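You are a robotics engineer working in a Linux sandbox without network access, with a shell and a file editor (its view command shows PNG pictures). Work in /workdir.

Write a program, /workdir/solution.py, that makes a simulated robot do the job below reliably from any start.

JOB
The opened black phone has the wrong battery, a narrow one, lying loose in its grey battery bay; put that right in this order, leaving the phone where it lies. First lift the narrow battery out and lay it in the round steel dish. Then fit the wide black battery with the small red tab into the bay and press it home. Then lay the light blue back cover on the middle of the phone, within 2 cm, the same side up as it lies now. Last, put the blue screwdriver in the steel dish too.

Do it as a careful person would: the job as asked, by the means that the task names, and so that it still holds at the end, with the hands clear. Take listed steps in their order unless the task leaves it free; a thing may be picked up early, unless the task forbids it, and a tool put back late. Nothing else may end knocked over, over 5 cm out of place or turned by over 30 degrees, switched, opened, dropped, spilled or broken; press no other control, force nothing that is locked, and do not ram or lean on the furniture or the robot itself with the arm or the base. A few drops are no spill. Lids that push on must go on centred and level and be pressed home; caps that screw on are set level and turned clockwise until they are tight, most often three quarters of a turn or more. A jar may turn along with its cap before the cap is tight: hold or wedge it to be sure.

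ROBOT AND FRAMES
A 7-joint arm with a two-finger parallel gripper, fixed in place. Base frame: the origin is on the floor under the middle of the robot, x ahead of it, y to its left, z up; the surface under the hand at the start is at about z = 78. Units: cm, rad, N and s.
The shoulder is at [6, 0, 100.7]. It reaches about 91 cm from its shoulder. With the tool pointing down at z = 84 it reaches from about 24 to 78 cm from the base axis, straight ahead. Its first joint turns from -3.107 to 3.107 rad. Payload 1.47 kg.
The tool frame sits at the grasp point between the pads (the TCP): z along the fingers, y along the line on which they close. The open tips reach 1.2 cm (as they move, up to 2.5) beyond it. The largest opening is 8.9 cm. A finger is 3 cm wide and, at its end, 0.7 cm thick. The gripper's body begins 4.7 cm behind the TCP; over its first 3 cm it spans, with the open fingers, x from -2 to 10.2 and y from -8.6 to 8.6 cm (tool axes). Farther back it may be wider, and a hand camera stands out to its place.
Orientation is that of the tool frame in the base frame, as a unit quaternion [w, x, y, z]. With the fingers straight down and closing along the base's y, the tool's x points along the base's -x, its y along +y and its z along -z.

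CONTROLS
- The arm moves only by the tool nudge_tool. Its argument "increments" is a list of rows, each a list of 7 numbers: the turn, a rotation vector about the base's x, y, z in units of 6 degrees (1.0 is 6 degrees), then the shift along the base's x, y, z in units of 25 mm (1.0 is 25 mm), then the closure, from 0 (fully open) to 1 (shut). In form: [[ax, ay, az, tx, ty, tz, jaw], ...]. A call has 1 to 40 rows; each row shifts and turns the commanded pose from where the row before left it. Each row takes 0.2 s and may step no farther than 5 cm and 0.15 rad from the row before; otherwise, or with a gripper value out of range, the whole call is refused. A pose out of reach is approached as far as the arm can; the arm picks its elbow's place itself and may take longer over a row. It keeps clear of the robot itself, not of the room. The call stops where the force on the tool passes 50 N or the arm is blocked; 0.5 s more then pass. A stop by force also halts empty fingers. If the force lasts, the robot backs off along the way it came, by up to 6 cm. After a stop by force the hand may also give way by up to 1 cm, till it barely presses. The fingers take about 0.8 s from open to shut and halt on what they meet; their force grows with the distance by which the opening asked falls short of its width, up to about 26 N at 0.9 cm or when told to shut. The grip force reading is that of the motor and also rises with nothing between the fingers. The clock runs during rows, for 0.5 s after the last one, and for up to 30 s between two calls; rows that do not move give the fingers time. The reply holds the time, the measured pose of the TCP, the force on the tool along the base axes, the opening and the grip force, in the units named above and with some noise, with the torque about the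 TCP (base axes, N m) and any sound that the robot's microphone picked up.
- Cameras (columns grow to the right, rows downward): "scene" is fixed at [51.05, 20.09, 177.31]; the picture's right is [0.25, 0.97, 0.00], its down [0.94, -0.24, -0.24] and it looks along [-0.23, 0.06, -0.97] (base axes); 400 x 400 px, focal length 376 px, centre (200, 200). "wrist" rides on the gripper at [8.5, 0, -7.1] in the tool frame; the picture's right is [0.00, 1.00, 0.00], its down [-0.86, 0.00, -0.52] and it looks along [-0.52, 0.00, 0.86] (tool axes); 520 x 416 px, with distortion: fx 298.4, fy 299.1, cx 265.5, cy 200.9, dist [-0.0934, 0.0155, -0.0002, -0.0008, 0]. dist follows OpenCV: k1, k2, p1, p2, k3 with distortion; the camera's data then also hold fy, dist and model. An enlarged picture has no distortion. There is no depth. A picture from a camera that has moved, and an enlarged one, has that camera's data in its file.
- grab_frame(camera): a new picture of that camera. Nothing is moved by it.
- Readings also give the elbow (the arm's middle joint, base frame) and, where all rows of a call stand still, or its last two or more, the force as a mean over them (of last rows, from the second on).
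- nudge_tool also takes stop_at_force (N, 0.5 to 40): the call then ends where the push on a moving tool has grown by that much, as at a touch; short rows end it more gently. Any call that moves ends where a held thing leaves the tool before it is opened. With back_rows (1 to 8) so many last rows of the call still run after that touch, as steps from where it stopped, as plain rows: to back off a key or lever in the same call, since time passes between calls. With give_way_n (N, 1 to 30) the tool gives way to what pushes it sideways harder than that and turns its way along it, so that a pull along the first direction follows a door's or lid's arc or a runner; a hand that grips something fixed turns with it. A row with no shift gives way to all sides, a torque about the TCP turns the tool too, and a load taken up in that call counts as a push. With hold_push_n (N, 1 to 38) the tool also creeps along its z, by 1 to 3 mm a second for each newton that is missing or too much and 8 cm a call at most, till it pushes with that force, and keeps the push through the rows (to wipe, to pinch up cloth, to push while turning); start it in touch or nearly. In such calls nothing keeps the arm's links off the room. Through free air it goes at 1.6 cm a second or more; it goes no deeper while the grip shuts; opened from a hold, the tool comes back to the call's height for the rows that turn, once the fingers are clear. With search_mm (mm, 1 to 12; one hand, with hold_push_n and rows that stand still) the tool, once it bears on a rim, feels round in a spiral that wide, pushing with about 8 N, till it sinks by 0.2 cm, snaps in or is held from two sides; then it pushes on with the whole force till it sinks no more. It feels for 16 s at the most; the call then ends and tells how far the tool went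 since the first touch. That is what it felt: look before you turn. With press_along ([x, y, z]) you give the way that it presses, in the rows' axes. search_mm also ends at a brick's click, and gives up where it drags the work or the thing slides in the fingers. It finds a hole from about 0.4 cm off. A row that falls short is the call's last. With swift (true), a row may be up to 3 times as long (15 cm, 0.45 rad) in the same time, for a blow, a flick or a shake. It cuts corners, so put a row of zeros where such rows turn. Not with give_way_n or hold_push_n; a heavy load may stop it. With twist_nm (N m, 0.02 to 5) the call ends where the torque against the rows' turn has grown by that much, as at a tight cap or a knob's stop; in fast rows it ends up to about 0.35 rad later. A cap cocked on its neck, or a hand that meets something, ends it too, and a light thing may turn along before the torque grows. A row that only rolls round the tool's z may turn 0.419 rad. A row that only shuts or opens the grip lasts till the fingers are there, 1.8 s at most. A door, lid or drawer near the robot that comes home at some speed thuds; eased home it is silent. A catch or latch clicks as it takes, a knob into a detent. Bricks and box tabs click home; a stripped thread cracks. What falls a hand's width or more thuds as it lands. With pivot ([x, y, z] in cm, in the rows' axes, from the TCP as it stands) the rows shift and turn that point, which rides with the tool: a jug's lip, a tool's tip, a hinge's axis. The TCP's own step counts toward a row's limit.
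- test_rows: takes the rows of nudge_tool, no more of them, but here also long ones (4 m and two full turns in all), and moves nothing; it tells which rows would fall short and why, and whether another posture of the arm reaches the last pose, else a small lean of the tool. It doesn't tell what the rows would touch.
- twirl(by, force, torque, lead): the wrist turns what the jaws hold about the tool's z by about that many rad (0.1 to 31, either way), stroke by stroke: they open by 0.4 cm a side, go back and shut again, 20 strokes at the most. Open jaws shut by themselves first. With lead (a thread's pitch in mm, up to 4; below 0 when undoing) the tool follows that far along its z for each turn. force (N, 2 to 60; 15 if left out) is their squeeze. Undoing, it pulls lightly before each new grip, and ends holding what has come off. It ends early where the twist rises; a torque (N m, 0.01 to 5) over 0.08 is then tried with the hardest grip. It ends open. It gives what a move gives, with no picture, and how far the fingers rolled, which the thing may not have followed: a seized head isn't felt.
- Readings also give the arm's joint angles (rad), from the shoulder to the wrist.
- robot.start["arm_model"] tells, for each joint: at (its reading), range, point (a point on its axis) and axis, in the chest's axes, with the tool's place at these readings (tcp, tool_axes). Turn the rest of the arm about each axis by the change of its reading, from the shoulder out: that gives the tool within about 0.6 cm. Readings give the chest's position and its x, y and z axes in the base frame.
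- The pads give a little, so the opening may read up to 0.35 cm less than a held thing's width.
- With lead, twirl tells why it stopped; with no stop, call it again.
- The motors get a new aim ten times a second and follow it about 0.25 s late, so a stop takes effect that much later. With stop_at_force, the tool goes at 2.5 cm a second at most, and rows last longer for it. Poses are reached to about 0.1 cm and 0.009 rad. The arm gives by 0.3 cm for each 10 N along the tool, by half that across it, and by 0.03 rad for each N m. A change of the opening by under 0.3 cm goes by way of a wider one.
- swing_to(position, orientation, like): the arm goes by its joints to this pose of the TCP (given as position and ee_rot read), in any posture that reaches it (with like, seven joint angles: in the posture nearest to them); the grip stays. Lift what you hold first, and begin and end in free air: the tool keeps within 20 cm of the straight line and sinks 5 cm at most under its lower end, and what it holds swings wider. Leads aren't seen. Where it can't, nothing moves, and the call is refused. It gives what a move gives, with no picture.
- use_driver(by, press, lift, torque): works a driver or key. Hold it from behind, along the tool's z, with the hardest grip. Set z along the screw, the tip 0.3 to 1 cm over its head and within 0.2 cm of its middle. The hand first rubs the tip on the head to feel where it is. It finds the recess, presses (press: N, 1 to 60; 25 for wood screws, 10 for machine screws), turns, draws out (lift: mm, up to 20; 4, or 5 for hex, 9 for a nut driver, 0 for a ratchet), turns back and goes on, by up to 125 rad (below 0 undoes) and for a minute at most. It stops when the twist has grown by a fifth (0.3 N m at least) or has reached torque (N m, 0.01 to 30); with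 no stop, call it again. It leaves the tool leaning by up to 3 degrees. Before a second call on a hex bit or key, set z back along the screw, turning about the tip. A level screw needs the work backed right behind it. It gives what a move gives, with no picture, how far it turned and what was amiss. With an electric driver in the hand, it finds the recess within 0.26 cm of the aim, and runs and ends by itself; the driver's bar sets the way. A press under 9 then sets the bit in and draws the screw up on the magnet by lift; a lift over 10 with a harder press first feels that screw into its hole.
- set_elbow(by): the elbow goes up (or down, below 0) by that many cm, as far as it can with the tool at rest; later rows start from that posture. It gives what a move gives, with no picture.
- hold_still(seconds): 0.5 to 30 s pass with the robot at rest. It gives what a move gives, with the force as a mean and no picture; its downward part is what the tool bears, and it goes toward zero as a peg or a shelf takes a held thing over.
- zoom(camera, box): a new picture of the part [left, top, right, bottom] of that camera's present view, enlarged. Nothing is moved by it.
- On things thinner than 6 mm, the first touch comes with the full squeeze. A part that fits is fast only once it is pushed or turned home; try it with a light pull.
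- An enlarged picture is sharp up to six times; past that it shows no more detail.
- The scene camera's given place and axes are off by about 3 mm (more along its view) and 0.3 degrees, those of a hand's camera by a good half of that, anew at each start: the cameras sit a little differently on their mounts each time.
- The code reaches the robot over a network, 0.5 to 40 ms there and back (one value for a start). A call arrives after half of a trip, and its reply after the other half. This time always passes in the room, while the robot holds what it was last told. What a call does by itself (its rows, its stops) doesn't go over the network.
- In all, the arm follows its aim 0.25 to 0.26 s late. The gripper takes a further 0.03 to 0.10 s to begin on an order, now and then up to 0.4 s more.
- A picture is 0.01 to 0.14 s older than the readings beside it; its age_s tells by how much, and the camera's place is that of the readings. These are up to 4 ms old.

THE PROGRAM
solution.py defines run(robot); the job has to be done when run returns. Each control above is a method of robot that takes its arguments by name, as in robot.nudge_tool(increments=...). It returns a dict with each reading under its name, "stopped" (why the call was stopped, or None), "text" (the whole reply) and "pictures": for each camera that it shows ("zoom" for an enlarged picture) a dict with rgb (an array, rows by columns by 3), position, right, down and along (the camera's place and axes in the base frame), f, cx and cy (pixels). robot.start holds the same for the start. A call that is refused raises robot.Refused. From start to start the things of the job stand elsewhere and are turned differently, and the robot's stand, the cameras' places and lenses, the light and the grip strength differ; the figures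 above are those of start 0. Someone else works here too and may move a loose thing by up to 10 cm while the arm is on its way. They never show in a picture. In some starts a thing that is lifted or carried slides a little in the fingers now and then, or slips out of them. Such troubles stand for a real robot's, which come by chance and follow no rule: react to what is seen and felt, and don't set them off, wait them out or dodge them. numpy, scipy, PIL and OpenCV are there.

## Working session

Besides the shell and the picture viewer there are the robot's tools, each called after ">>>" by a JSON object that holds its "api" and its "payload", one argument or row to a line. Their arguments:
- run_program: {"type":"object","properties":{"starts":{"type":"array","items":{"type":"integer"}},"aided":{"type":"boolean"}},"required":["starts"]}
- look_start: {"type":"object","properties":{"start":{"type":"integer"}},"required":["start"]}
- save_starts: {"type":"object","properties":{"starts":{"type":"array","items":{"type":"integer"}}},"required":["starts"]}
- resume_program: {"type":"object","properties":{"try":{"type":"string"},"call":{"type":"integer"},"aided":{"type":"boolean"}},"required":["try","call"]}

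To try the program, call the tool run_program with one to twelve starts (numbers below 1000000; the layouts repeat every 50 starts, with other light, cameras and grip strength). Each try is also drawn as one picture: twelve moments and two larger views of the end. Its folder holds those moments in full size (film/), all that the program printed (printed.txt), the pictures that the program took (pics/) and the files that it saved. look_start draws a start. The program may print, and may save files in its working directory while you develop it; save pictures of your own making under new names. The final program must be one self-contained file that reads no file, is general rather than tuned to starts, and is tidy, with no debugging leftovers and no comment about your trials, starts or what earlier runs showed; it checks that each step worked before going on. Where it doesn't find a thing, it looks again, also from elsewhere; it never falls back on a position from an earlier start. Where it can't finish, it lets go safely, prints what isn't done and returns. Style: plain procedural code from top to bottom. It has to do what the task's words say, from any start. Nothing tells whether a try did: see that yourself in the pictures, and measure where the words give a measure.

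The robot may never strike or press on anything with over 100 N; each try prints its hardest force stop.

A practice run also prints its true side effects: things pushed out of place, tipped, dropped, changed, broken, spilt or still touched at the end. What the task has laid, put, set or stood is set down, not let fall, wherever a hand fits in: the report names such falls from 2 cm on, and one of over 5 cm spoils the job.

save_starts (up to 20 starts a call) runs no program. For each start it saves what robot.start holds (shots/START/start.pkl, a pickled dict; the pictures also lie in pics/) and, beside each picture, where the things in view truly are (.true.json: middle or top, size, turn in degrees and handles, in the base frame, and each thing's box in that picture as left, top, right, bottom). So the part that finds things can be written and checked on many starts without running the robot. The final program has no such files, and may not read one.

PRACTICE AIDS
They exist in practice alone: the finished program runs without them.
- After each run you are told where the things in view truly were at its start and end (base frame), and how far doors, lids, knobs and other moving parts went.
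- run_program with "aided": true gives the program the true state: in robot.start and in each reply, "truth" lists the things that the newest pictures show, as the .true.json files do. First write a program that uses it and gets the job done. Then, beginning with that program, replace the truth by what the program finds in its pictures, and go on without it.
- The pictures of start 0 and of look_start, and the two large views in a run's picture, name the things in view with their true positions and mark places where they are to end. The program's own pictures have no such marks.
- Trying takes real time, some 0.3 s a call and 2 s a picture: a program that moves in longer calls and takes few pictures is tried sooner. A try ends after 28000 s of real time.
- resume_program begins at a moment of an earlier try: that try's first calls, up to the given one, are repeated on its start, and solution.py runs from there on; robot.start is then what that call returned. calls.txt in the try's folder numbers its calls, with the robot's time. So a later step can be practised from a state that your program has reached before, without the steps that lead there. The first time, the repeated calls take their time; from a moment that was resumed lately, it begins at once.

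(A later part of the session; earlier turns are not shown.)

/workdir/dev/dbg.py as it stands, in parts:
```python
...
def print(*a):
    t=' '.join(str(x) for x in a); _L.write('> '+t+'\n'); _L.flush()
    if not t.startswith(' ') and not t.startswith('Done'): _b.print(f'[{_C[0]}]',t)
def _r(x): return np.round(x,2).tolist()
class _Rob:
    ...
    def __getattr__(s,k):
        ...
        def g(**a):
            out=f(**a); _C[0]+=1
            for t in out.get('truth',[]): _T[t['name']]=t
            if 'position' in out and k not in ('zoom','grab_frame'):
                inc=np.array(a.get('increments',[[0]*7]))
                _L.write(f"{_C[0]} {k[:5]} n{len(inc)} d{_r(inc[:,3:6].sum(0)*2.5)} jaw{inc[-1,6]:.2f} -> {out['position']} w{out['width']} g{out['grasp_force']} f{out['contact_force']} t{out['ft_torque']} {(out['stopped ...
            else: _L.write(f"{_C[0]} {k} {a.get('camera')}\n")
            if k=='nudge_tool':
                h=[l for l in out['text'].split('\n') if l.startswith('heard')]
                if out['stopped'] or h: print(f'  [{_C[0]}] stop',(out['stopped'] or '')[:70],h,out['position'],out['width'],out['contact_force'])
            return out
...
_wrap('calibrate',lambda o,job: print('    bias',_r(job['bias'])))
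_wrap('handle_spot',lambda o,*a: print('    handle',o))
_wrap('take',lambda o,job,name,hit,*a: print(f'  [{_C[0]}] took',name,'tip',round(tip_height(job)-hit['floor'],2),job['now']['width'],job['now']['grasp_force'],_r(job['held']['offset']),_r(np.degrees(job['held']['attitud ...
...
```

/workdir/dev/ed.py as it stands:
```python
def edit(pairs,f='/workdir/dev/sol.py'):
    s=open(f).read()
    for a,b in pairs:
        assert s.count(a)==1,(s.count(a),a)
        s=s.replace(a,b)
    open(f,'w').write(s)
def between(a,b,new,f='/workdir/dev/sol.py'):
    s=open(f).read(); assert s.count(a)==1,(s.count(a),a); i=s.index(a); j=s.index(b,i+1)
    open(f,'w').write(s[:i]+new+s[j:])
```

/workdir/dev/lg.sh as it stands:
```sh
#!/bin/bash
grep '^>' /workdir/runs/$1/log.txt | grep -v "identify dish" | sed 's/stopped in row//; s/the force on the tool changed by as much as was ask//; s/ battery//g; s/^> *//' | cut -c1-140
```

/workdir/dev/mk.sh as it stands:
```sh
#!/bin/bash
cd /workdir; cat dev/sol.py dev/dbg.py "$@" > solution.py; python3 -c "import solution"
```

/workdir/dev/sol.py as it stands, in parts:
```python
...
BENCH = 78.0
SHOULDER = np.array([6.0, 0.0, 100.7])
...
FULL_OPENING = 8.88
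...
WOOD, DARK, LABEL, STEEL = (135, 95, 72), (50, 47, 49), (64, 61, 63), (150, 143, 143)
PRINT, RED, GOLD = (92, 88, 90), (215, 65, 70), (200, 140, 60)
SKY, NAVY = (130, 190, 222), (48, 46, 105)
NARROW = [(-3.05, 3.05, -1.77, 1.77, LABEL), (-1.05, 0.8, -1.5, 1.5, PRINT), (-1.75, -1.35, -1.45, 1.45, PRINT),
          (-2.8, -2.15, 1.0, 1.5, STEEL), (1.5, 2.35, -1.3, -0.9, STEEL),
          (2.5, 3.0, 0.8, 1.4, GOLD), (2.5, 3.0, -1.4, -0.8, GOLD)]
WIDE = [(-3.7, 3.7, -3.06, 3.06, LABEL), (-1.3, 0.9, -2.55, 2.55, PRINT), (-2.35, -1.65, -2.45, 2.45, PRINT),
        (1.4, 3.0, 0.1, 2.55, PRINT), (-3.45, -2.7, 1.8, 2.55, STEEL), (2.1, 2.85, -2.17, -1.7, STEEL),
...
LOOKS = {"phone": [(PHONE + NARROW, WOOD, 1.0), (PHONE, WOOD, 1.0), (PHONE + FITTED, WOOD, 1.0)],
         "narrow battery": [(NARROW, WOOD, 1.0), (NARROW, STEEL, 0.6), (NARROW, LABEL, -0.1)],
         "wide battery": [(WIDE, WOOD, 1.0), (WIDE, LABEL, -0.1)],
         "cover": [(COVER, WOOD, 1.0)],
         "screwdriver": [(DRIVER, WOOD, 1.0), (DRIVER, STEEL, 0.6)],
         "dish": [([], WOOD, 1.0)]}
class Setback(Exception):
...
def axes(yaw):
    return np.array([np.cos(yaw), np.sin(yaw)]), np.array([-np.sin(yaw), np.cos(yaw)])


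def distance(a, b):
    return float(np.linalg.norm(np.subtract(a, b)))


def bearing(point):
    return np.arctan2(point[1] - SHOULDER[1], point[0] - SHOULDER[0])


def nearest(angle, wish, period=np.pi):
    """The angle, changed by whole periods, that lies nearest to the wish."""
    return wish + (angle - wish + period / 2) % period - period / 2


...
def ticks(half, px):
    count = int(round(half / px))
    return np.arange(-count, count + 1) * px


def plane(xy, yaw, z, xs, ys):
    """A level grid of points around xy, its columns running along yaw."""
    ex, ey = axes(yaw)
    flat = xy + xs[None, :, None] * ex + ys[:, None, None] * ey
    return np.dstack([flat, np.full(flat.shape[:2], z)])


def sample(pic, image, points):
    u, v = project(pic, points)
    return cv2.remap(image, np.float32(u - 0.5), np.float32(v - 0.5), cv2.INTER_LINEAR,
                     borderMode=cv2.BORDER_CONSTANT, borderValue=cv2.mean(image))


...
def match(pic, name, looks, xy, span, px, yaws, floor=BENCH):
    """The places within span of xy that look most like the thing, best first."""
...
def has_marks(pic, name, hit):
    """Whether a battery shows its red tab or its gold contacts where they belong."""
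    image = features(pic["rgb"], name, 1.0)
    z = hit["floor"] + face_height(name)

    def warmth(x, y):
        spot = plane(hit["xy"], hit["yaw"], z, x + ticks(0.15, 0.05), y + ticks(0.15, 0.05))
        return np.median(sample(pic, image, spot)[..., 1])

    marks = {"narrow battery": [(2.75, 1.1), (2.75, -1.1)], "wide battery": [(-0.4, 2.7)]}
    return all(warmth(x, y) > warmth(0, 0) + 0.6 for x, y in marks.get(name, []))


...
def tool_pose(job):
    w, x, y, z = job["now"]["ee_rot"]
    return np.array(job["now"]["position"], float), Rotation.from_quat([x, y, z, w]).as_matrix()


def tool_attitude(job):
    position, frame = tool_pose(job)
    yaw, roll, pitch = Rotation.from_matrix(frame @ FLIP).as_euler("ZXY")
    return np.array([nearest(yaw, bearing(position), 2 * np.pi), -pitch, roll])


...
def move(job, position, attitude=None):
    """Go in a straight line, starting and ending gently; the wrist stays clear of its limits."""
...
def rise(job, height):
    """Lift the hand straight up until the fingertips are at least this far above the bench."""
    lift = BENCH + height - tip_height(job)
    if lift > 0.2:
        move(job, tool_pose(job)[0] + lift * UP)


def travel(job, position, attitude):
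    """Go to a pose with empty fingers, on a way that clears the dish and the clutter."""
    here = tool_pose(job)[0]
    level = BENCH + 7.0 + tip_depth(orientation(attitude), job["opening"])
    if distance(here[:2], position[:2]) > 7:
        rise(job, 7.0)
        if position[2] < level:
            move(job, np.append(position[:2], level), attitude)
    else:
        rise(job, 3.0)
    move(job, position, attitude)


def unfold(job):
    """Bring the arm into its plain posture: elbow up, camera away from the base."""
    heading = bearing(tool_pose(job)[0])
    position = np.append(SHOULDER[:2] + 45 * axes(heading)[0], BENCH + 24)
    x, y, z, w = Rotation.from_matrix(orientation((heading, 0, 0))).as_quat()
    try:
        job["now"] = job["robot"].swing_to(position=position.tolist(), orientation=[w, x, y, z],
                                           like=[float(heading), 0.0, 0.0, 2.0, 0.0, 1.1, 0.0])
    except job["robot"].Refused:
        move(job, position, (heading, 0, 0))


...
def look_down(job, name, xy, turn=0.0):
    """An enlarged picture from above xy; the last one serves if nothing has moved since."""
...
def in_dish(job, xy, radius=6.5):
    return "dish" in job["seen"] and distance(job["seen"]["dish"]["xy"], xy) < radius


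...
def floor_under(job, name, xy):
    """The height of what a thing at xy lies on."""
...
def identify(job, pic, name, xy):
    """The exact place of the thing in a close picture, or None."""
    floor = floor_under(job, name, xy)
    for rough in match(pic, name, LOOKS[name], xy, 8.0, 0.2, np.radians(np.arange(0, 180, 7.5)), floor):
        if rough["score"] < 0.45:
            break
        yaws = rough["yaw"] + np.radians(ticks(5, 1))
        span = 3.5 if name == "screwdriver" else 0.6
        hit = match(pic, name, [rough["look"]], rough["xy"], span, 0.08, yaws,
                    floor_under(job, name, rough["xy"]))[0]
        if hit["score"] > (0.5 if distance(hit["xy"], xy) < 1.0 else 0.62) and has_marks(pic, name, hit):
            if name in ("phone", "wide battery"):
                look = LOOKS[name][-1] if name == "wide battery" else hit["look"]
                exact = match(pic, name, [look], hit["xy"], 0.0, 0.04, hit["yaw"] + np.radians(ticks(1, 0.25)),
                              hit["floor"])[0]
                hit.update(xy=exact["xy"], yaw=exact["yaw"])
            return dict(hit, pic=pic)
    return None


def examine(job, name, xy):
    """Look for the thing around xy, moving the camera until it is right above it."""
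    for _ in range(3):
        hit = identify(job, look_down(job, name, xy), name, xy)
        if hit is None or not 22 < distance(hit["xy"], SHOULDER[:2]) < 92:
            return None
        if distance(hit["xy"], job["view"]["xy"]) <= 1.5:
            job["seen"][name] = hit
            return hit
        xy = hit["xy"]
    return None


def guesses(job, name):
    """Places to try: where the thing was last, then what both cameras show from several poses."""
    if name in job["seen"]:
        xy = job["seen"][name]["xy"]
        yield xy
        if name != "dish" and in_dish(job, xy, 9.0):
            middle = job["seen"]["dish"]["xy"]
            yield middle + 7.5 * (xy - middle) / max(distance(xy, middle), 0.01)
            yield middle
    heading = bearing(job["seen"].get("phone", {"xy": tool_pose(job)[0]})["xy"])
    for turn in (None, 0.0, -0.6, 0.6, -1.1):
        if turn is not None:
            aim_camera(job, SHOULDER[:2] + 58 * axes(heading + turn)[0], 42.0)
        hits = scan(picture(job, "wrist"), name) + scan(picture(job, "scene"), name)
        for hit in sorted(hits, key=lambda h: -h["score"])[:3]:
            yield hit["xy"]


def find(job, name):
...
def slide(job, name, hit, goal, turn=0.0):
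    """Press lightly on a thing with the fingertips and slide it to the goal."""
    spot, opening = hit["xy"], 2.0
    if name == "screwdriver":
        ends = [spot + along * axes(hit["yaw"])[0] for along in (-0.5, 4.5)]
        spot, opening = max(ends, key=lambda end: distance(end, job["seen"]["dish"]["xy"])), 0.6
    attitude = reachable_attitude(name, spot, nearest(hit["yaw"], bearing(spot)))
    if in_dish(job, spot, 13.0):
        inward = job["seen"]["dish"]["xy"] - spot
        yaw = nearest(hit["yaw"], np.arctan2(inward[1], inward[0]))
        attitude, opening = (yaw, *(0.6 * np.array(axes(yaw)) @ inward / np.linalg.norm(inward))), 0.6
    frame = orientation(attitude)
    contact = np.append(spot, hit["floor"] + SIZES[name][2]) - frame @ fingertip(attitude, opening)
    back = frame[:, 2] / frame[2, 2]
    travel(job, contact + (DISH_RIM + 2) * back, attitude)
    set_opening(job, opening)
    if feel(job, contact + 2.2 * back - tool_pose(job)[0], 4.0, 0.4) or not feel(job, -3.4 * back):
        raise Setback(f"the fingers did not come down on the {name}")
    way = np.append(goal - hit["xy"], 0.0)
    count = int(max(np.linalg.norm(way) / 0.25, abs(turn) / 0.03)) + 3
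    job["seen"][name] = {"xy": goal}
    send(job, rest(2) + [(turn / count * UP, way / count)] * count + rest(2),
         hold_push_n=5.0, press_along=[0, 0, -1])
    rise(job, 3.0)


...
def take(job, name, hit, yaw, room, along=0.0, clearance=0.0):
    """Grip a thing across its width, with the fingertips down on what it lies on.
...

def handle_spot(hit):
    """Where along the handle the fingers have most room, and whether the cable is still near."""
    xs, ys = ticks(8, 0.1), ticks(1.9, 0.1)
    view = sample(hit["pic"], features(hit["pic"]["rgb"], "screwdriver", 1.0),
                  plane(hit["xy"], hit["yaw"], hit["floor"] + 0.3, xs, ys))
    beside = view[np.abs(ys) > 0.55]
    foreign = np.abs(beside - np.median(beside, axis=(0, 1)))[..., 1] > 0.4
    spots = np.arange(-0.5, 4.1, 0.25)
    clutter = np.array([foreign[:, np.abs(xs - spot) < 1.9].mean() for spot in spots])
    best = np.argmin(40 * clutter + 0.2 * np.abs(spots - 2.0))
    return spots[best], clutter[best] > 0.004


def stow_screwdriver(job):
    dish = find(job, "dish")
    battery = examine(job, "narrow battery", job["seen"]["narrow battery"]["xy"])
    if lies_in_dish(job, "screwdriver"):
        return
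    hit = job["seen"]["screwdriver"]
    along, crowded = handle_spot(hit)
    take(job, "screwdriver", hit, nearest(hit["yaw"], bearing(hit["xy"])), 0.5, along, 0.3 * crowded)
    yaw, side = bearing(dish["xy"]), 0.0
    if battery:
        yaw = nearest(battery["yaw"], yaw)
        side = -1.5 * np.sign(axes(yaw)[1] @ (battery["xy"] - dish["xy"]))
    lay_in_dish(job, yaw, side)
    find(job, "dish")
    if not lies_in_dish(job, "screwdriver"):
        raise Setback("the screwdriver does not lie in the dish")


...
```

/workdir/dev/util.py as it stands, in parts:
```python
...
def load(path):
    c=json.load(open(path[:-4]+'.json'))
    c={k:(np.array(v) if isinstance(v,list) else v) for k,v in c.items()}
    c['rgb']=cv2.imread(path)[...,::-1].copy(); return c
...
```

>>> {"api": "run_program", "payload": {
  "starts": [16,35,37,36,23,24],
  "aided": true
}}

```text
start 16: the program ran to its end; ended at 369 s after 120 calls; force stops 0; side effects: none; picture: runs/016_start16/film.png
truly, at the start (base frame, cm): thin old battery middle [37.4, 51.6, 78.5], turned -45.0 degrees; steel parts dish middle [62.5, 22.8, 80.1], turned 180.0 degrees; opened phone middle [37.5, 51.6, 78.4], turned -45.0 degrees; phone back cover middle [4.4, 69.2, 78.3], turned -45.0 degrees; blue screwdriver middle [58.0, 64.9, 78.5], turned -143.0 degrees; phone battery middle [42.4, 38.2, 78.2], turned -45.0 degrees; board cover middle [41.1, 55.2, 78.6], turned -45.0 degrees; usb plug middle [23.3, 82.2, 110.0], turned 153.0 degrees
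truly, at the end (base frame, cm): thin old battery middle [61.6, 24.8, 78.6], turned -68.0 degrees; steel parts dish middle [62.5, 22.8, 80.1], turned 180.0 degrees; phone back cover middle [37.5, 51.8, 79.1], turned -45.0 degrees; blue screwdriver middle [63.3, 21.3, 78.9], turned 112.0 degrees; usb plug middle [92.7, 36.2, 79.1], turned -45.0 degrees; tape scrap middle [77.3, 53.7, 78.1], turned -130.0 degrees; charger switch middle [95.3, 38.8, 82.0], turned to -9.0 degrees (shut -9.0, open 9.0); charging cable middle [51.6, 59.6, 78.2]; spares case middle [75.7, 58.8, 80.5], turned -62.0 degrees; short old battery middle [71.8, 60.2, 79.5], turned -43.0 degrees; yellow parts tray middle [70.5, 60.2, 79.0], turned -48.0 degrees; bench charger middle [96.9, 40.4, 79.8], turned -45.0 degrees; empty pouch middle [80.7, 56.8, 79.5], turned -32.0 degrees
truly, parts that move: charger switch turns from -9 (shut) to 9 (open) degrees: -9 at the start, -9 to -9 on the way, -9 at the end; phone power button slides from 0 (shut) to 1 (open) mm: -0 at the start, -0 to -0 on the way, -0 at the end
[41] Setback: the wide battery left the fingers
[45] slide wide battery [37.22, 50.29] -> [36.81, 51.06] -0.8
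[61] Setback: the wide battery is not home
[61] slide wide battery [37.13, 50.86] -> [36.81, 51.07] 0.2
[120] calls 120 cpu 138

start 35: the program ran to its end; ended at 1857 s after 314 calls; force stops 0; side effects: none; picture: runs/016_start35/film.png
truly, at the start (base frame, cm): thin old battery middle [41.0, 48.1, 78.5], turned -45.0 degrees; steel parts dish middle [68.1, 16.8, 80.1], turned 103.0 degrees; opened phone middle [41.0, 48.1, 78.4], turned -45.0 degrees; phone back cover middle [15.3, 73.8, 78.3], turned -45.0 degrees; blue screwdriver middle [76.6, 36.4, 78.5], turned 75.0 degrees; phone battery middle [45.9, 34.7, 78.2], turned -45.0 degrees; board cover middle [44.6, 51.7, 78.6], turned -45.0 degrees; charging cable middle [55.1, 56.1, 78.2]; usb plug middle [26.9, 78.6, 110.0], turned 153.0 degrees; earbud middle [29.2, 79.3, 112.1], turned 175.0 degrees
truly, at the end (base frame, cm): thin old battery middle [41.0, 48.1, 78.5], turned -45.0 degrees; steel parts dish middle [68.1, 16.8, 80.1], turned 103.0 degrees; opened phone middle [41.0, 48.1, 78.4], turned -45.0 degrees; phone back cover middle [15.3, 73.8, 78.3], turned -45.0 degrees; blue screwdriver middle [76.6, 36.4, 78.5], turned 75.0 degrees
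truly, parts that move: phone power button slides from 0 (shut) to 1 (open) mm: -0 at the start, -0 to -0 on the way, -0 at the end
[39] Setback: the narrow battery is not to be seen
[69] Setback: the narrow battery is not to be seen
[97] Setback: the narrow battery is not to be seen
[129] Setback: the narrow battery is not to be seen
[159] Setback: the narrow battery is not to be seen
[189] Setback: the narrow battery is not to be seen
[221] Setback: the narrow battery is not to be seen
[253] Setback: the narrow battery is not to be seen
[283] Setback: the narrow battery is not to be seen
[313] Setback: the narrow battery is not to be seen
[313] Not done: narrow battery into the dish; wide battery pressed home; cover onto the phone; screwdriver into the dish
[314] calls 314 cpu 1381

start 37: the program ran to its end; ended at 285 s after 95 calls; force stops 0; side effects: none; picture: runs/016_start37/film.png
truly, at the start (base frame, cm): thin old battery middle [33.9, 55.1, 78.5], turned -45.0 degrees; steel parts dish middle [61.6, 22.7, 80.1], turned 176.0 degrees; opened phone middle [33.9, 55.2, 78.4], turned -45.0 degrees; phone back cover middle [4.9, 80.7, 78.3], turned -45.0 degrees; blue screwdriver middle [39.4, 64.8, 78.5], turned -137.0 degrees
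truly, at the end (base frame, cm): thin old battery middle [60.4, 25.4, 78.6], turned -67.0 degrees; steel parts dish middle [61.6, 22.7, 80.1], turned 176.0 degrees; phone back cover middle [33.9, 55.1, 79.1], turned -45.0 degrees; blue screwdriver middle [62.2, 21.4, 78.9], turned 113.0 degrees; usb plug middle [89.2, 39.7, 79.1], turned -45.0 degrees; charger switch middle [91.7, 42.3, 82.0], turned to -9.0 degrees (shut -9.0, open 9.0); tape scrap middle [73.8, 57.2, 78.1], turned -130.0 degrees; bench charger middle [93.4, 43.9, 79.8], turned -45.0 degrees
truly, parts that move: charger switch turns from -9 (shut) to 9 (open) degrees: -9 at the start, -9 to -9 on the way, -9 at the end; phone power button slides from 0 (shut) to 1 (open) mm: -0 at the start, -0 to -0 on the way, -0 at the end
[19] Setback: the narrow battery left the fingers
[95] calls 95 cpu 110

start 36: the program ran to its end; ended at 291 s after 104 calls; force stops 0; side effects: charge cable was pushed out of place; picture: runs/016_start36/film.png
truly, at the start (base frame, cm): thin old battery middle [41.0, 48.1, 78.5], turned -45.0 degrees; steel parts dish middle [59.7, 9.9, 80.1], turned -36.0 degrees; opened phone middle [41.0, 48.1, 78.4], turned -45.0 degrees; phone back cover middle [18.6, 54.9, 78.3], turned -45.0 degrees; blue screwdriver middle [63.6, 38.5, 78.5], turned 55.0 degrees; phone battery middle [45.9, 34.7, 78.2], turned -45.0 degrees
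truly, at the end (base frame, cm): thin old battery middle [59.5, 12.0, 78.6], turned -79.0 degrees; steel parts dish middle [59.7, 9.9, 80.1], turned -36.0 degrees; opened phone middle [41.0, 48.1, 78.4], turned -45.0 degrees; phone back cover middle [40.8, 48.1, 79.1], turned -45.0 degrees; blue screwdriver middle [60.3, 8.2, 78.9], turned 99.0 degrees; charging cable middle [58.3, 34.9, 79.2]
truly, parts that move: phone power button slides from 0 (shut) to 1 (open) mm: -0 at the start, -0 to -0 on the way, -0 at the end
[104] calls 104 cpu 110

start 23: the program ran to its end; ended at 1254 s after 198 calls; force stops 0; side effects: none; picture: runs/016_start23/film.png
truly, at the start (base frame, cm): thin old battery middle [30.4, 51.6, 78.5], turned -45.0 degrees; steel parts dish middle [61.4, 10.2, 80.1], turned 33.0 degrees; opened phone middle [30.4, 51.6, 78.4], turned -45.0 degrees; phone back cover middle [6.9, 74.8, 78.3], turned -45.0 degrees; blue screwdriver middle [60.2, 37.2, 78.9], turned -126.0 degrees; phone battery middle [35.3, 38.2, 78.2], turned -45.0 degrees; board cover middle [34.0, 55.2, 78.6], turned -45.0 degrees; charging cable middle [44.5, 59.6, 78.2]
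truly, at the end (base frame, cm): thin old battery middle [30.4, 51.6, 78.5], turned -45.0 degrees; steel parts dish middle [61.4, 10.2, 80.1], turned 33.0 degrees; opened phone middle [30.4, 51.6, 78.4], turned -45.0 degrees; phone back cover middle [6.9, 74.8, 78.3], turned -45.0 degrees; blue screwdriver middle [60.2, 37.2, 78.9], turned -126.0 degrees; phone battery middle [35.3, 38.2, 78.2], turned -45.0 degrees; board cover middle [34.0, 55.2, 78.6], turned -45.0 degrees
truly, parts that move: charger switch turns from -9 (shut) to 9 (open) degrees: -9 at the start, -9 to -9 on the way, -9 at the end; phone power button slides from 0 (shut) to 1 (open) mm: -0 at the start, -0 to -0 on the way, -0 at the end
[31] Setback: the narrow battery is not to be seen
[40] Setback: the arm fell short of its aim
[68] Setback: the narrow battery is not to be seen
[77] Setback: the arm fell short of its aim
[101] Setback: the narrow battery is not to be seen
[110] Setback: the arm fell short of its aim
[138] Setback: the narrow battery is not to be seen
[147] Setback: the arm fell short of its aim
[171] Setback: the narrow battery is not to be seen
[197] Setback: the narrow battery is not to be seen
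[197] Not done: narrow battery into the dish; wide battery pressed home; cover onto the phone; screwdriver into the dish
[198] calls 198 cpu 950

start 24: the program ran to its end; ended at 393 s after 146 calls; force stops 0; side effects: none; picture: runs/016_start24/film.png
truly, at the start (base frame, cm): thin old battery middle [30.4, 44.5, 78.5], turned -45.0 degrees; steel parts dish middle [52.2, 18.1, 80.1], turned 45.0 degrees; opened phone middle [30.4, 44.6, 78.4], turned -45.0 degrees; phone back cover middle [21.7, 30.3, 78.3], turned -45.0 degrees; blue screwdriver middle [35.2, 57.5, 78.5], turned 156.0 degrees; phone battery middle [35.3, 31.1, 78.2], turned -45.0 degrees; board cover middle [34.0, 48.2, 78.6], turned -45.0 degrees; charging cable middle [44.5, 52.5, 78.2]; rubber band middle [61.2, 54.8, 80.4], turned -17.0 degrees; rubber band middle [60.8, 56.0, 80.2], turned -45.0 degrees; yellow parts tray middle [63.5, 53.1, 79.0], turned -48.0 degrees; short old battery middle [64.7, 53.1, 79.5], turned -43.0 degrees; speaker frame middle [63.8, 56.7, 80.5], turned -17.0 degrees; spares case middle [68.6, 51.7, 80.5], turned -62.0 degrees; tape scrap middle [70.2, 46.6, 78.1], turned -130.0 degrees; label backing strip middle [55.3, 62.8, 78.0]
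truly, at the end (base frame, cm): thin old battery middle [51.5, 20.2, 78.6], turned -68.0 degrees; steel parts dish middle [52.2, 18.1, 80.1], turned 45.0 degrees; opened phone middle [30.4, 44.6, 78.4], turned -45.0 degrees; phone back cover middle [30.4, 44.5, 79.1], turned -45.0 degrees; blue screwdriver middle [35.2, 57.5, 78.5], turned 157.0 degrees; charging cable middle [44.5, 52.5, 78.2]; label backing strip middle [55.3, 62.8, 78.0]; rubber band middle [60.8, 56.0, 80.2], turned -45.0 degrees; rubber band middle [61.2, 54.8, 80.4], turned -17.0 degrees; safety pin middle [58.0, 65.6, 78.1], turned -43.0 degrees; solder offcut middle [25.9, 80.9, 78.1], turned 25.0 degrees; twist tie middle [29.1, 82.1, 78.3], turned -43.0 degrees; flex cable middle [61.9, 62.0, 79.1], turned -48.0 degrees; shield can middle [27.2, 82.4, 78.4], turned -71.0 degrees; speaker frame middle [63.8, 56.7, 80.5], turned -17.0 degrees; flex cable middle [28.4, 82.9, 78.7], turned -81.0 degrees
truly, parts that move: phone power button slides from 0 (shut) to 1 (open) mm: -0 at the start, -0 to -0 on the way, -0 at the end
[82] Setback: the arm fell short of its aim
[89] Setback: the arm fell short of its aim
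[96] Setback: the arm fell short of its aim
[103] Setback: the arm fell short of its aim
[110] Setback: the arm fell short of its aim
[117] Setback: the arm fell short of its aim
[124] Setback: the arm fell short of its aim
[131] Setback: the arm fell short of its aim
[138] Setback: the arm fell short of its aim
[145] Setback: the arm fell short of its aim
[145] Not done: screwdriver into the dish
[146] calls 146 cpu 165
```

```bash
cd /workdir; dev/lg.sh 016_start35 | head -8;  dev/lg.sh 016_start23 | head -8; sed -n '/^7[6-9] /p;/^8[0-2] /p' runs/016_start24/log.txt | cut -c1-110; dev/lg.sh 016_start36 | sed -n '/Done: cover/,$p'; dev/lg.sh 016_start37 | sed -n '6,14p'; cat > dev/g5.py <<'E'
import sys,pickle,numpy as np,cv2
sys.path.insert(0,'dev'); from sol import *
ims=[]
for run in ('016_start35','016_start23','016_start36'):
    D=pickle.load(open(f'runs/{run}/ident.pkl','rb'))
    name='narrow battery' if run[-2:]!='36' else 'screwdriver'
    d=[d for d in D if d['name']==name][0]; job={'seen':d['seen']}; pic=d['pic']
    t=d['truth']; ims.append(sample(pic,pic['rgb'],plane(np.array(t['centre'][:2]),np.radians(t['yaw']+90),78.68,ticks(6.5,0.033),ticks(4,0.033))))
    if name!='screwdriver':
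      for r in match(pic,name,LOOKS[name],d['xy'],8.0,0.2,np.radians(np.arange(0,180,7.5)),78.26):
        h=match(pic,name,[r['look']],r['xy'],0.6,0.08,r['yaw']+np.radians(ticks(5,1)),floor_under(job,name,r['xy']))[0]
        print(run,np.round(r['xy']-t['centre'][:2],2),round(r['score'],2),round(h['score'],2),round(np.degrees(h['yaw'])),LOOKS[name].index(r['look']),has_marks(pic,name,h))
cv2.imwrite('t.png',np.hstack(ims)[...,::-1])
E
python3 dev/g5.py
```

```text
[5] identify phone 0.76 0 [40.89, 48.17] ([-0.11, 0.07], 0.0) 78.0
[7] identify phone 0.75 0 [40.94, 48.22] ([-0.06, 0.12], 0.0) 78.0
[9] identify phone 0.75 0 [40.89, 48.05] ([-0.11, -0.05], 0.0) 78.0
bias [0.11, -0.03]
[11] identify phone 0.76 0 [40.94, 48.11] ([-0.06, 0.01], 0.0) 78.0
[11] identify narrow NONE at [40.94, 48.11] [41.0, 48.1, 78.5]
[15] identify narrow 0.83 2 [40.96, 48.11] ([-0.04, 0.01], 0.0) 78.26
[17] identify narrow NONE at [40.96, 48.11] [41.0, 48.1, 78.5]
[5] identify phone 0.73 0 [30.38, 51.63] ([-0.02, 0.03], 0.0) 78.0
[7] identify phone 0.73 0 [30.3, 51.72] ([-0.1, 0.12], 0.0) 78.0
[9] identify phone 0.76 0 [30.44, 51.58] ([0.04, -0.02], 0.0) 78.0
bias [0.04, -0.12]
[11] identify phone 0.74 0 [30.44, 51.69] ([0.04, 0.09], 0.0) 78.0
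[11] identify narrow NONE at [30.44, 51.69] [30.4, 51.6, 78.5]
[15] identify narrow NONE at [38.24, -12.18] [30.4, 51.6, 78.5]
[17] identify narrow NONE at [37.16, 39.95] [30.4, 51.6, 78.5]
76 nudge n13 d[20.34, -24.51, 4.36] jaw0.00 -> [48.84, 16.82, 93.4] w8.82 g0.0 f[0.4, -0.5, -1.0] t[-0.01, 0.0
77 zoom wrist
78 nudge n3 d[-0.65, 1.92, -0.07] jaw0.00 -> [48.19, 18.72, 93.26] w8.82 g0.1 f[-0.4, -0.6, 0.1] t[0.02, 0.01,
79 zoom wrist
80 nudge n15 d[-14.71, 35.46, -4.23] jaw0.00 -> [33.63, 54.2, 89.17] w8.82 g0.1 f[-0.8, -0.5, -0.7] t[0.02, -0
81 zoom wrist
82 nudge n10 d[1.16, 1.93, -3.33] jaw0.00 -> [33.83, 54.51, 88.64] w8.82 g0.0 f[-0.1, 1.0, 0.1] t[0.0, -0.01, 
Done: cover onto the phone
[83] identify narrow 0.87 1 [59.54, 12.1] ([0.04, 0.1], -0.5) 78.4
[85] identify screwdriver 0.84 0 [63.53, 38.59] ([-0.07, 0.09], 0.5) 78.0
handle (np.float64(0.25), np.True_)
[89] glimpse screwdriver [-0.16, 0.11] 0.94
[90] stop  30:  [] [63.31, 38.81, 80.54] 2.04 [-0.3, 0.0, 1.3]
[91] took screwdriver tip 0.24 0.97 27.8 [0.21, 0.0, 2.24] [-34.5, 0.0, 0.0]
[94] glimpse dish [0.1, -0.1] 0.88
[97] stop  18:  [] [59.95, 8.56, 81.02] 0.97 [-0.3, -0.5, 1.0]
[97] let go screwdriver [60.16, 8.6] under 78.26 tip 78.5 ([60.3, 8.6, 79.1], 1)
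[101] identify screwdriver 0.81 1 [60.35, 8.14] ([0.05, -0.06], 0.5) 78.4
[103] identify screwdriver 0.82 1 [60.33, 8.22] ([0.03, 0.02], 1.5) 78.4
Done: screwdriver into the dish
calls 104 cpu 110
[11] identify narrow 0.82 2 [33.89, 55.07] ([-0.01, -0.03], 0.0) 78.26
[15] glimpse narrow [-0.14, 0.0] 0.79
[16] stop  23:  [] [33.98, 55.05, 80.64] 4.32 [-0.2, -0.5, 0.1]
[17] took narrow tip -0.02 3.52 26.4 [0.02, 0.0, 2.26] [45.0, 0.0, 0.0]
[19] stop  22: the held thing left the tool; the commanded pose is [] [60.79, 24.97, 85.38] 2.27 [0.7, -0.7, -0.3]
Setback: the narrow left the fingers
[25] identify narrow 0.81 2 [60.38, 25.32] ([-0.02, -0.08], -0.5) 78.4
Done: narrow into the dish
[27] identify phone 0.79 1 [33.91, 55.1] ([0.01, -0.1], 0.0) 78.0
016_start35 [-0.06  0.01] 0.72 0.65 45 2 False
016_start35 [2.91 4.68] 0.46 0.4 136 0 False
016_start35 [  3.94 -10.73] 0.46 0.44 63 1 False
016_start23 [-0.53 -0.48] 0.64 0.57 225 1 False
016_start23 [-11.42  -1.71] 0.51 0.45 58 1 False
016_start23 [  5.98 -10.2 ] 0.5 0.48 80 1 False
```

View /workdir/t.png

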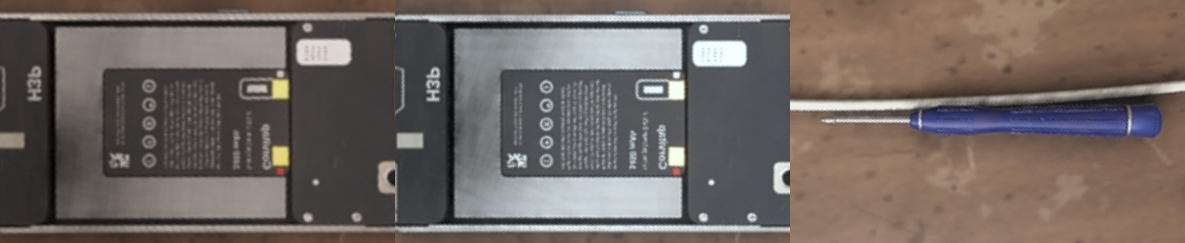

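```bash
cd /workdir; cat > dev/x.py <<'E'

def _run(robot):
    job = {"robot": robot, "now": robot.start, "opening": FULL_OPENING, "held": None, "view": None, "seen": {}, "bias": np.zeros(2), "snapped": False}
    print(robot.start['text'][-600:])
    print(np.degrees(tool_attitude(job)))
    for att in [(np.radians(66),0,0)]:
        try: move(job,np.array([34.79,56.13,85.84]),att)
        except Setback as e: print(e)
        print(job['now']['text'][:900])
E
dev/mk.sh dev/x.py; python3 -c "
import pickle;s=pickle.load(open('shots/24/start.pkl','rb'));print([ (j['range']) for j in s['arm_model']['joints']] if 'joints' in s['arm_model'] else s['arm_model'])"; dev/lg.sh 016_start24 | sed -n '/Done: cover/,$p' | head -6
```

```text
{'at': [0.77126, 0.0356, 0.00838, 1.71112, -0.00035, 1.39504, -2.36213], 'range': [[-3.05433, 3.05433], [-2.02458, 2.05949], [-3.05433, 3.05433], [-0.05236, 3.15905], [-3.05433, 3.05433], [-1.65806, 3.10669], [-3.05433, 3.05433]], 'point': [[6.0, 0.0, 0.0], [6.0, 0.0, 0.0], [6.75, 0.73, 29.28], [10.48, 4.41, 29.09], [35.42, 29.08, 30.73], [35.42, 29.08, 30.73], [40.83, 34.42, 21.03]], 'axis': [[0.0, 0.0, 1.0], [-0.6971, 0.717, 0.0], [0.0255, 0.0248, 0.9994], [-0.7031, 0.7111, 0.0003], [0.7001, 0.6923, -0.1749], [-0.7031, 0.7111, -0.0001], [0.0, -0.0001, -1.0]], 'slides': [False, False, False, False, False, False, False], 'tcp': [40.83, 34.42, 6.05], 'tool_axes': [[-1.0, -0.0004, 0.0], [-0.0004, 1.0, -0.0001], [0.0, -0.0001, -1.0]]}
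Done: cover onto the phone
[79] identify narrow 0.82 2 [51.48, 20.21] ([-0.02, 0.01], 0.5) 78.4
[81] identify screwdriver 0.78 0 [35.33, 57.79] ([0.13, 0.29], 5.0) 78.0
handle (np.float64(1.75), np.False_)
Setback: the arm fell short of its aim
[86] identify narrow 0.83 2 [51.48, 20.21] ([-0.02, 0.01], 0.5) 78.4
```

>>> {"api": "resume_program", "payload": {
  "try": "016_start24",
  "call": 80,
  "aided": true
}}

```text
start 24: the program ran to its end; ended at 239 s after 1 calls; force stops 0; side effects: none; picture: runs/017_start24/film.png
truly, at the start (base frame, cm): thin old battery middle [30.4, 44.5, 78.5], turned -45.0 degrees; steel parts dish middle [52.2, 18.1, 80.1], turned 45.0 degrees; opened phone middle [30.4, 44.6, 78.4], turned -45.0 degrees; phone back cover middle [21.7, 30.3, 78.3], turned -45.0 degrees; blue screwdriver middle [35.2, 57.5, 78.5], turned 156.0 degrees; phone battery middle [35.3, 31.1, 78.2], turned -45.0 degrees; board cover middle [34.0, 48.2, 78.6], turned -45.0 degrees; charging cable middle [44.5, 52.5, 78.2]; rubber band middle [61.2, 54.8, 80.4], turned -17.0 degrees; rubber band middle [60.8, 56.0, 80.2], turned -45.0 degrees; yellow parts tray middle [63.5, 53.1, 79.0], turned -48.0 degrees; short old battery middle [64.7, 53.1, 79.5], turned -43.0 degrees; speaker frame middle [63.8, 56.7, 80.5], turned -17.0 degrees; spares case middle [68.6, 51.7, 80.5], turned -62.0 degrees; tape scrap middle [70.2, 46.6, 78.1], turned -130.0 degrees; label backing strip middle [55.3, 62.8, 78.0]
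truly, at the end (base frame, cm): thin old battery middle [51.5, 20.2, 78.6], turned -68.0 degrees; steel parts dish middle [52.2, 18.1, 80.1], turned 45.0 degrees; opened phone middle [30.4, 44.6, 78.4], turned -45.0 degrees; phone back cover middle [30.3, 44.6, 79.1], turned -45.0 degrees; blue screwdriver middle [35.2, 57.5, 78.5], turned 157.0 degrees; charging cable middle [44.5, 52.5, 78.2]; label backing strip middle [55.3, 62.8, 78.0]; rubber band middle [60.8, 56.0, 80.2], turned -45.0 degrees; rubber band middle [61.2, 54.8, 80.4], turned -17.0 degrees; flex cable middle [61.9, 62.0, 79.1], turned -48.0 degrees; plastic pry tool middle [62.2, 62.1, 78.8], turned -25.0 degrees; speaker frame middle [63.8, 56.7, 80.5], turned -17.0 degrees; yellow parts tray middle [63.5, 53.1, 79.0], turned -48.0 degrees; old toothbrush middle [63.7, 63.2, 79.1], turned -38.0 degrees; short old battery middle [64.7, 53.1, 79.5], turned -43.0 degrees; big old battery middle [67.3, 57.2, 80.1], turned -48.0 degrees
[0] time_s: 238.0
position: [33.54, 54.23, 89.11]
ee_rot: [-0.138, 0.821, 0.505, 0.229]
contact_force: [0.3, 0.5, -0.6]
mean force: [-0.11, 0.05, 0.22]
ft_torque: [0.01, -0.03, 0.0]
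width: 8.84
grasp_force: 0.0
joint angles: [3.021, -1.091, -1.651, 2.012, -1.599, 0.932, 0.913]
elbow: [32.37, 2.22, 113.98]
joints allow a turn about the tool's z of: [2.094, -3.84]
chest position: [-0.01, 0.0, 100.68]
chest axes: [[1.0, 0.0, 0.0], [0.0, 1.0, 0.0], [0.0, 0.0, 1.0]]
[0] [63.11708056 31.00546565 -0.26879927]
[1] the arm fell short of its aim
[1] time_s: 239.2
position: [33.71, 54.5, 88.67]
ee_rot: [-0.122, 0.827, 0.512, 0.198]
contact_force: [0.3, -0.5, 0.3]
ft_torque: [0.01, -0.02, -0.03]
width: 8.84
grasp_force: 0.1
joint angles: [3.06, -1.225, -1.581, 1.95, -1.599, 1.103, 0.841]
elbow: [34.07, 3.03, 110.62]
out of reach, approached as far as the arm can: row 3 (row 3: joint 1 at its end (1 is at the shoulder); short by 0.8 cm and 0.105 rad)
joints allow a turn about the tool's z of: [2.094, -3.84]
chest position: [-0.01, 0.0, 100.68]
chest axes: [[1.0, 0.0, 0.0], [0.0, 1.0, 0.0], [0.0, 0.0, 1.0]]
[1] calls 1 cpu 0
```

```bash
cd /workdir; python3 -c "
import pickle;s=pickle.load(open('shots/24/start.pkl','rb'));print(list(s.keys()))"
cat > dev/g6.py <<'E'
import sys,pickle,glob,numpy as np,cv2
sys.path.insert(0,'dev'); import sol; from sol import *
import os
if not os.path.exists('dev/narrow.pkl'):
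    R=[]
    for f in sorted(glob.glob('runs/01[0-6]*/ident.pkl')):
        D=[d for d in pickle.load(open(f,'rb')) if d['name']=='narrow battery' and d['truth']]
        near=[d for d in D if distance(d['xy'],d['truth']['centre'][:2])<4]; far=[d for d in D if distance(d['xy'],d['truth']['centre'][:2])>10]
        R+=[dict(d,run=f[5:16]) for d in near[:1]+near[-1:]+far[:6:2]]
    pickle.dump(R,open('dev/narrow.pkl','wb'))
R=pickle.load(open('dev/narrow.pkl','rb'))
def feats(w):
    def features(rgb,name,blur):
        r,g,b=np.moveaxis(np.log(np.float32(rgb)+15),-1,0)
        return cv2.GaussianBlur(np.float32(np.dstack([(r+g+b)/3,w*1.5*(r-b),w*(2*g-r-b)])),(0,0),blur)
    return features
name='narrow battery'
for w,gold in ((1,(200,140,60)),(1,(215,180,95)),(0.4,(215,180,95))):
    sol.features=feats(w); N=NARROW[:-2]+[p[:4]+(gold,) for p in NARROW[-2:]]
    looks=[(N,WOOD,1.0),(N,STEEL,0.6),(N,LABEL,-0.1)]; T=[];F=[]
    for d in R:
        job={'seen':d['seen']}; pic=d['pic']; t=np.array(d['truth']['centre'][:2]); tt=0
        for r in match(pic,name,looks,d['xy'],8.0,0.2,np.radians(np.arange(0,180,7.5)),floor_under(job,name,d['xy'])):
            h=match(pic,name,[r['look']],r['xy'],0.6,0.08,r['yaw']+np.radians(ticks(5,1)),floor_under(job,name,r['xy']))[0]
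            if distance(h['xy'],t)<0.35: tt=h['score']
            else: F.append(h['score'])
        if distance(d['xy'],t)<4: T.append(tt)
    print(w,gold,'true',np.round(sorted(T)[:9],2),round(np.median(T),2),'false',np.round(sorted(F)[-6:],2),len(T))
E
time python3 dev/g6.py
```

```text
['stopped', 'text', 'time_s', 'position', 'ee_rot', 'contact_force', 'ft_torque', 'width', 'grasp_force', 'joint angles', 'elbow', 'chest position', 'chest axes', 'pictures', 'arm_model']
1 (200, 140, 60) true [0.   0.53 0.65 0.65 0.72 0.75 0.76 0.77 0.8 ] 0.82 false [0.47 0.47 0.48 0.5  0.52 0.57] 30
1 (215, 180, 95) true [0.   0.57 0.72 0.72 0.72 0.76 0.77 0.77 0.78] 0.79 false [0.5  0.5  0.51 0.51 0.55 0.6 ] 30
0.4 (215, 180, 95) true [0.   0.   0.   0.   0.63 0.66 0.66 0.66 0.66] 0.71 false [0.58 0.61 0.63 0.65 0.66 0.67] 30
real	5m13.345s
user	5m11.045s
sys	0m2.272s
```

```bash
cd /workdir; python3 - <<'E'
import sys; sys.path.insert(0,'dev')
from ed import *
edit([('''PRINT, RED, GOLD = (92, 88, 90), (215, 65, 70), (200, 140, 60)''','''PRINT, RED, GOLD, GLINT = (92, 88, 90), (215, 65, 70), (200, 140, 60), (235, 220, 140)'''),
('''WIDE = [(-3.7''','''GLINTING = NARROW + [(*patch[:4], GLINT) for patch in NARROW[-2:]]
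WIDE = [(-3.7'''),
('''[(NARROW, WOOD, 1.0), (NARROW, STEEL, 0.6), (NARROW, LABEL, -0.1)],''','''[(NARROW, WOOD, 1.0), (NARROW, STEEL, 0.6), (NARROW, LABEL, -0.1),
                            (GLINTING, LABEL, -0.1)],'''),
('''    """Whether a battery shows its red tab or its gold contacts where they belong."""''','''    """Whether a battery's red tab or gold contacts stand out from its label where they belong."""'''),
('''    def warmth(x, y):
        spot = plane(hit["xy"], hit["yaw"], z, x + ticks(0.15, 0.05), y + ticks(0.15, 0.05))
        return np.median(sample(pic, image, spot)[..., 1])
''','''    def colour(x, y):
        spot = plane(hit["xy"], hit["yaw"], z, x + ticks(0.15, 0.05), y + ticks(0.15, 0.05))
        return np.median(sample(pic, image, spot), axis=(0, 1))
'''),
('''all(warmth(x, y) > warmth(0, 0) + 0.6 for''','''all(distance(colour(x, y), colour(0, 0)) > 0.5 for'''),
('''        span = 3.5 if name == "screwdriver" else 0.6
        hit = match(pic, name, [rough["look"]], rough["xy"], span, 0.08, yaws,
                    floor_under(job, name, rough["xy"]))[0]
''','''        span = 3.5 if name == "screwdriver" else 0.6
        hit = match(pic, name, LOOKS[name], rough["xy"], span, 0.08, yaws, floor_under(job, name, rough["xy"]))[0]
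'''),
])
between("def examine(","def guesses(",'''def examine(job, name, xy):
    """Look for the thing around xy, moving the camera until it is right above it."""
    found = None
    for _ in range(3):
        hit = identify(job, look_down(job, name, xy), name, xy)
        if hit is None or not 22 < distance(hit["xy"], SHOULDER[:2]) < 92:
            break
        off_centre, xy = distance(hit["xy"], job["view"]["xy"]), hit["xy"]
        if off_centre < 1.5 or hit["score"] > 0.7:
            found = job["seen"][name] = hit
        if off_centre < 1.5:
            break
    return found


''')
edit([('''            yield middle
''','''            yield middle
        yield xy - 4.5 * axes(bearing(xy))[0]
'''),
('''    rise(job, 3.0)
    job["opening"] = FULL_OPENING
''','''    if abs(job["now"]["joint angles"][2]) > 0.7:
        unfold(job)
    rise(job, 3.0)
    job["opening"] = FULL_OPENING
'''),
('''    heading = bearing(tool_pose(job)[0])
    position = np.append(SHOULDER[:2] + 45 * axes(heading)[0], BENCH + 24)
''','''    rise(job, 14.0)
    heading = bearing(tool_pose(job)[0])
    position = np.append(SHOULDER[:2] + 52 * axes(heading)[0], BENCH + 20)
'''),
("like=[float(heading), 0.0, 0.0, 2.0, 0.0, 1.1, 0.0])\n","like=[float(heading), 0.1, 0.0, 1.7, 0.0, 1.3, 0.0])\n        job[\"view\"] = None\n"),
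])
between("def handle_spot(","def stow_screwdriver(",'''def handle_spot(hit, shifts):
    """Where to grip the handle, and after which sideways shift, to keep the fingers off the cable.

    Also tells whether the cable is near even so.
    """
    xs, ys = ticks(8, 0.1), ticks(4.5, 0.1)
    view = sample(hit["pic"], features(hit["pic"]["rgb"], "screwdriver", 1.0),
                  plane(hit["xy"], hit["yaw"], hit["floor"] + 0.3, xs, ys))
    foreign = np.abs(view - np.median(view, axis=(0, 1)))[..., 1] > 0.4
    foreign[np.abs(ys) < 0.65] = False
    options = []
    for shift in shifts:
        for along in np.arange(-0.5, 4.1, 0.25):
            clutter = foreign[np.abs(ys - shift) < 2.0][:, np.abs(xs - along) < 1.9].mean()
            options.append((100 * clutter + 0.2 * abs(along - 2.0) + 0.4 * abs(shift), along, shift, clutter > 0.004))
    return min(options)[1:]


''')
edit([('''    along, crowded = handle_spot(hit)
    take(job, "screwdriver", hit, nearest(hit["yaw"], bearing(hit["xy"])), 0.5, along, 0.3 * crowded)
''','''    along, shift, crowded = handle_spot(hit, [0.0, -2.4, 2.4] if job["rolls"] < 2 else [0.0])
    if shift and not in_dish(job, hit["xy"], 13.0):
        job["rolls"] += 1
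        slide(job, "screwdriver", hit, hit["xy"] + shift * axes(hit["yaw"])[1])
        hit = find(job, "screwdriver")
        along, _, crowded = handle_spot(hit, [0.0])
    take(job, "screwdriver", hit, nearest(hit["yaw"], bearing(hit["xy"])), 0.5, along, 0.43 * crowded)
'''),
('''"snapped": False}''','''"snapped": False, "rolls": 0}'''),
('''        ends = [spot + along * axes(hit["yaw"])[0] for along in (-0.5, 4.5)]
        spot, opening = max(ends, key=lambda end: distance(end, job["seen"]["dish"]["xy"])), 0.6
''','''        ends = [spot + along * axes(hit["yaw"])[0] for along in (2.0, -0.5, 4.5)]
        spot, opening = max(ends, key=lambda end: min(distance(end, job["seen"]["dish"]["xy"]), 13.0)), 0.6
'''),
])
s=open('dev/dbg.py').read()
s=s.replace(" t{out['ft_torque']} "," q{np.round(out['joint angles'],1).tolist()} ").replace("print('    handle',o)","print('    handle',_r(o))")
open('dev/dbg.py','w').write(s)
E
cat > dev/g6.py <<'E'
import sys,pickle,glob,numpy as np,cv2
sys.path.insert(0,'dev'); import sol; from sol import *
R=pickle.load(open('dev/narrow.pkl','rb')); name='narrow battery'; out=[]
for d in R:
    t=np.array(d['truth']['centre'][:2]); h=identify({'seen':d['seen']},d['pic'],name,d['xy'])
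    out.append((d['run'][-2:],'near' if distance(d['xy'],t)<4 else 'far',h and (round(h['score'],2),LOOKS[name].index(h['look']),round(distance(h['xy'],t),2))))
print(out)
for f in sorted(glob.glob('runs/01[0-6]*/ident.pkl')):
    D=[d for d in pickle.load(open(f,'rb')) if d['name']=='screwdriver']
    for d in D[:1]:
        h=identify({'seen':d['seen']},d['pic'],'screwdriver',d['xy']); print(f[5:16],h and (round(h['score'],2),np.round(handle_spot(h,[0,-2.4,2.4]),2)))
E
time python3 dev/g6.py
```

```text
[('0/', 'near', (0.8, 2, 0.05)), ('0/', 'near', (0.85, 1, 0.1)), ('2/', 'near', (0.81, 2, 0.07)), ('2/', 'near', (0.82, 2, 0.05)), ('0/', 'near', (0.8, 2, 0.05)), ('0/', 'near', (0.86, 1, 0.07)), ('1/', 'near', (0.72, 1, 0.06)), ('1/', 'near', (0.84, 1, 0.1)), ('3/', 'near', (0.82, 2, 0.08)), ('3/', 'near', (0.81, 2, 0.11)), ('3/', 'near', (0.82, 2, 0.08)), ('3/', 'near', (0.82, 2, 0.07)), ('5/', 'near', (0.77, 3, 0.09)), ('5/', 'near', (0.85, 1, 0.08)), ('3/', 'near', (0.82, 2, 0.07)), ('3/', 'near', (0.82, 2, 0.06)), ('5/', 'near', (0.76, 2, 0.02)), ('5/', 'near', (0.83, 1, 0.08)), ('16', 'near', (0.77, 3, 0.07)), ('16', 'near', (0.84, 1, 0.02)), ('23', 'near', (0.66, 3, 0.06)), ('23', 'near', (0.65, 3, 0.05)), ('23', 'far', None), ('23', 'far', None), ('23', 'far', None), ('24', 'near', (0.82, 2, 0.02)), ('24', 'near', (0.83, 1, 0.13)), ('35', 'near', (0.75, 3, 0.06)), ('35', 'near', (0.75, 3, 0.06)), ('35', 'far', None), ('35', 'far', None), ('35', 'far', None), ('36', 'near', (0.82, 2, 0.03)), ('36', 'near', (0.87, 1, 0.1)), ('37', 'near', (0.82, 2, 0.04)), ('37', 'near', (0.82, 2, 0.14))]
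010_start0/ (0.93, array([2., 0., 0.]))
010_start2/ (0.91, array([2., 0., 0.]))
011_start0/ (0.93, array([2., 0., 0.]))
011_start1/ (0.94, array([2., 0., 0.]))
015_start3/ (0.89, array([2., 0., 0.]))
015_start5/ (0.95, array([2., 0., 0.]))
016_start16 (0.92, array([2., 0., 0.]))
016_start24 (0.78, array([1.75, 0.  , 0.  ]))
016_start36 (0.84, array([0.25, 0.  , 1.  ]))
016_start37 (0.92, array([2., 0., 0.]))
real	2m48.487s
user	2m46.291s
sys	0m2.220s
```

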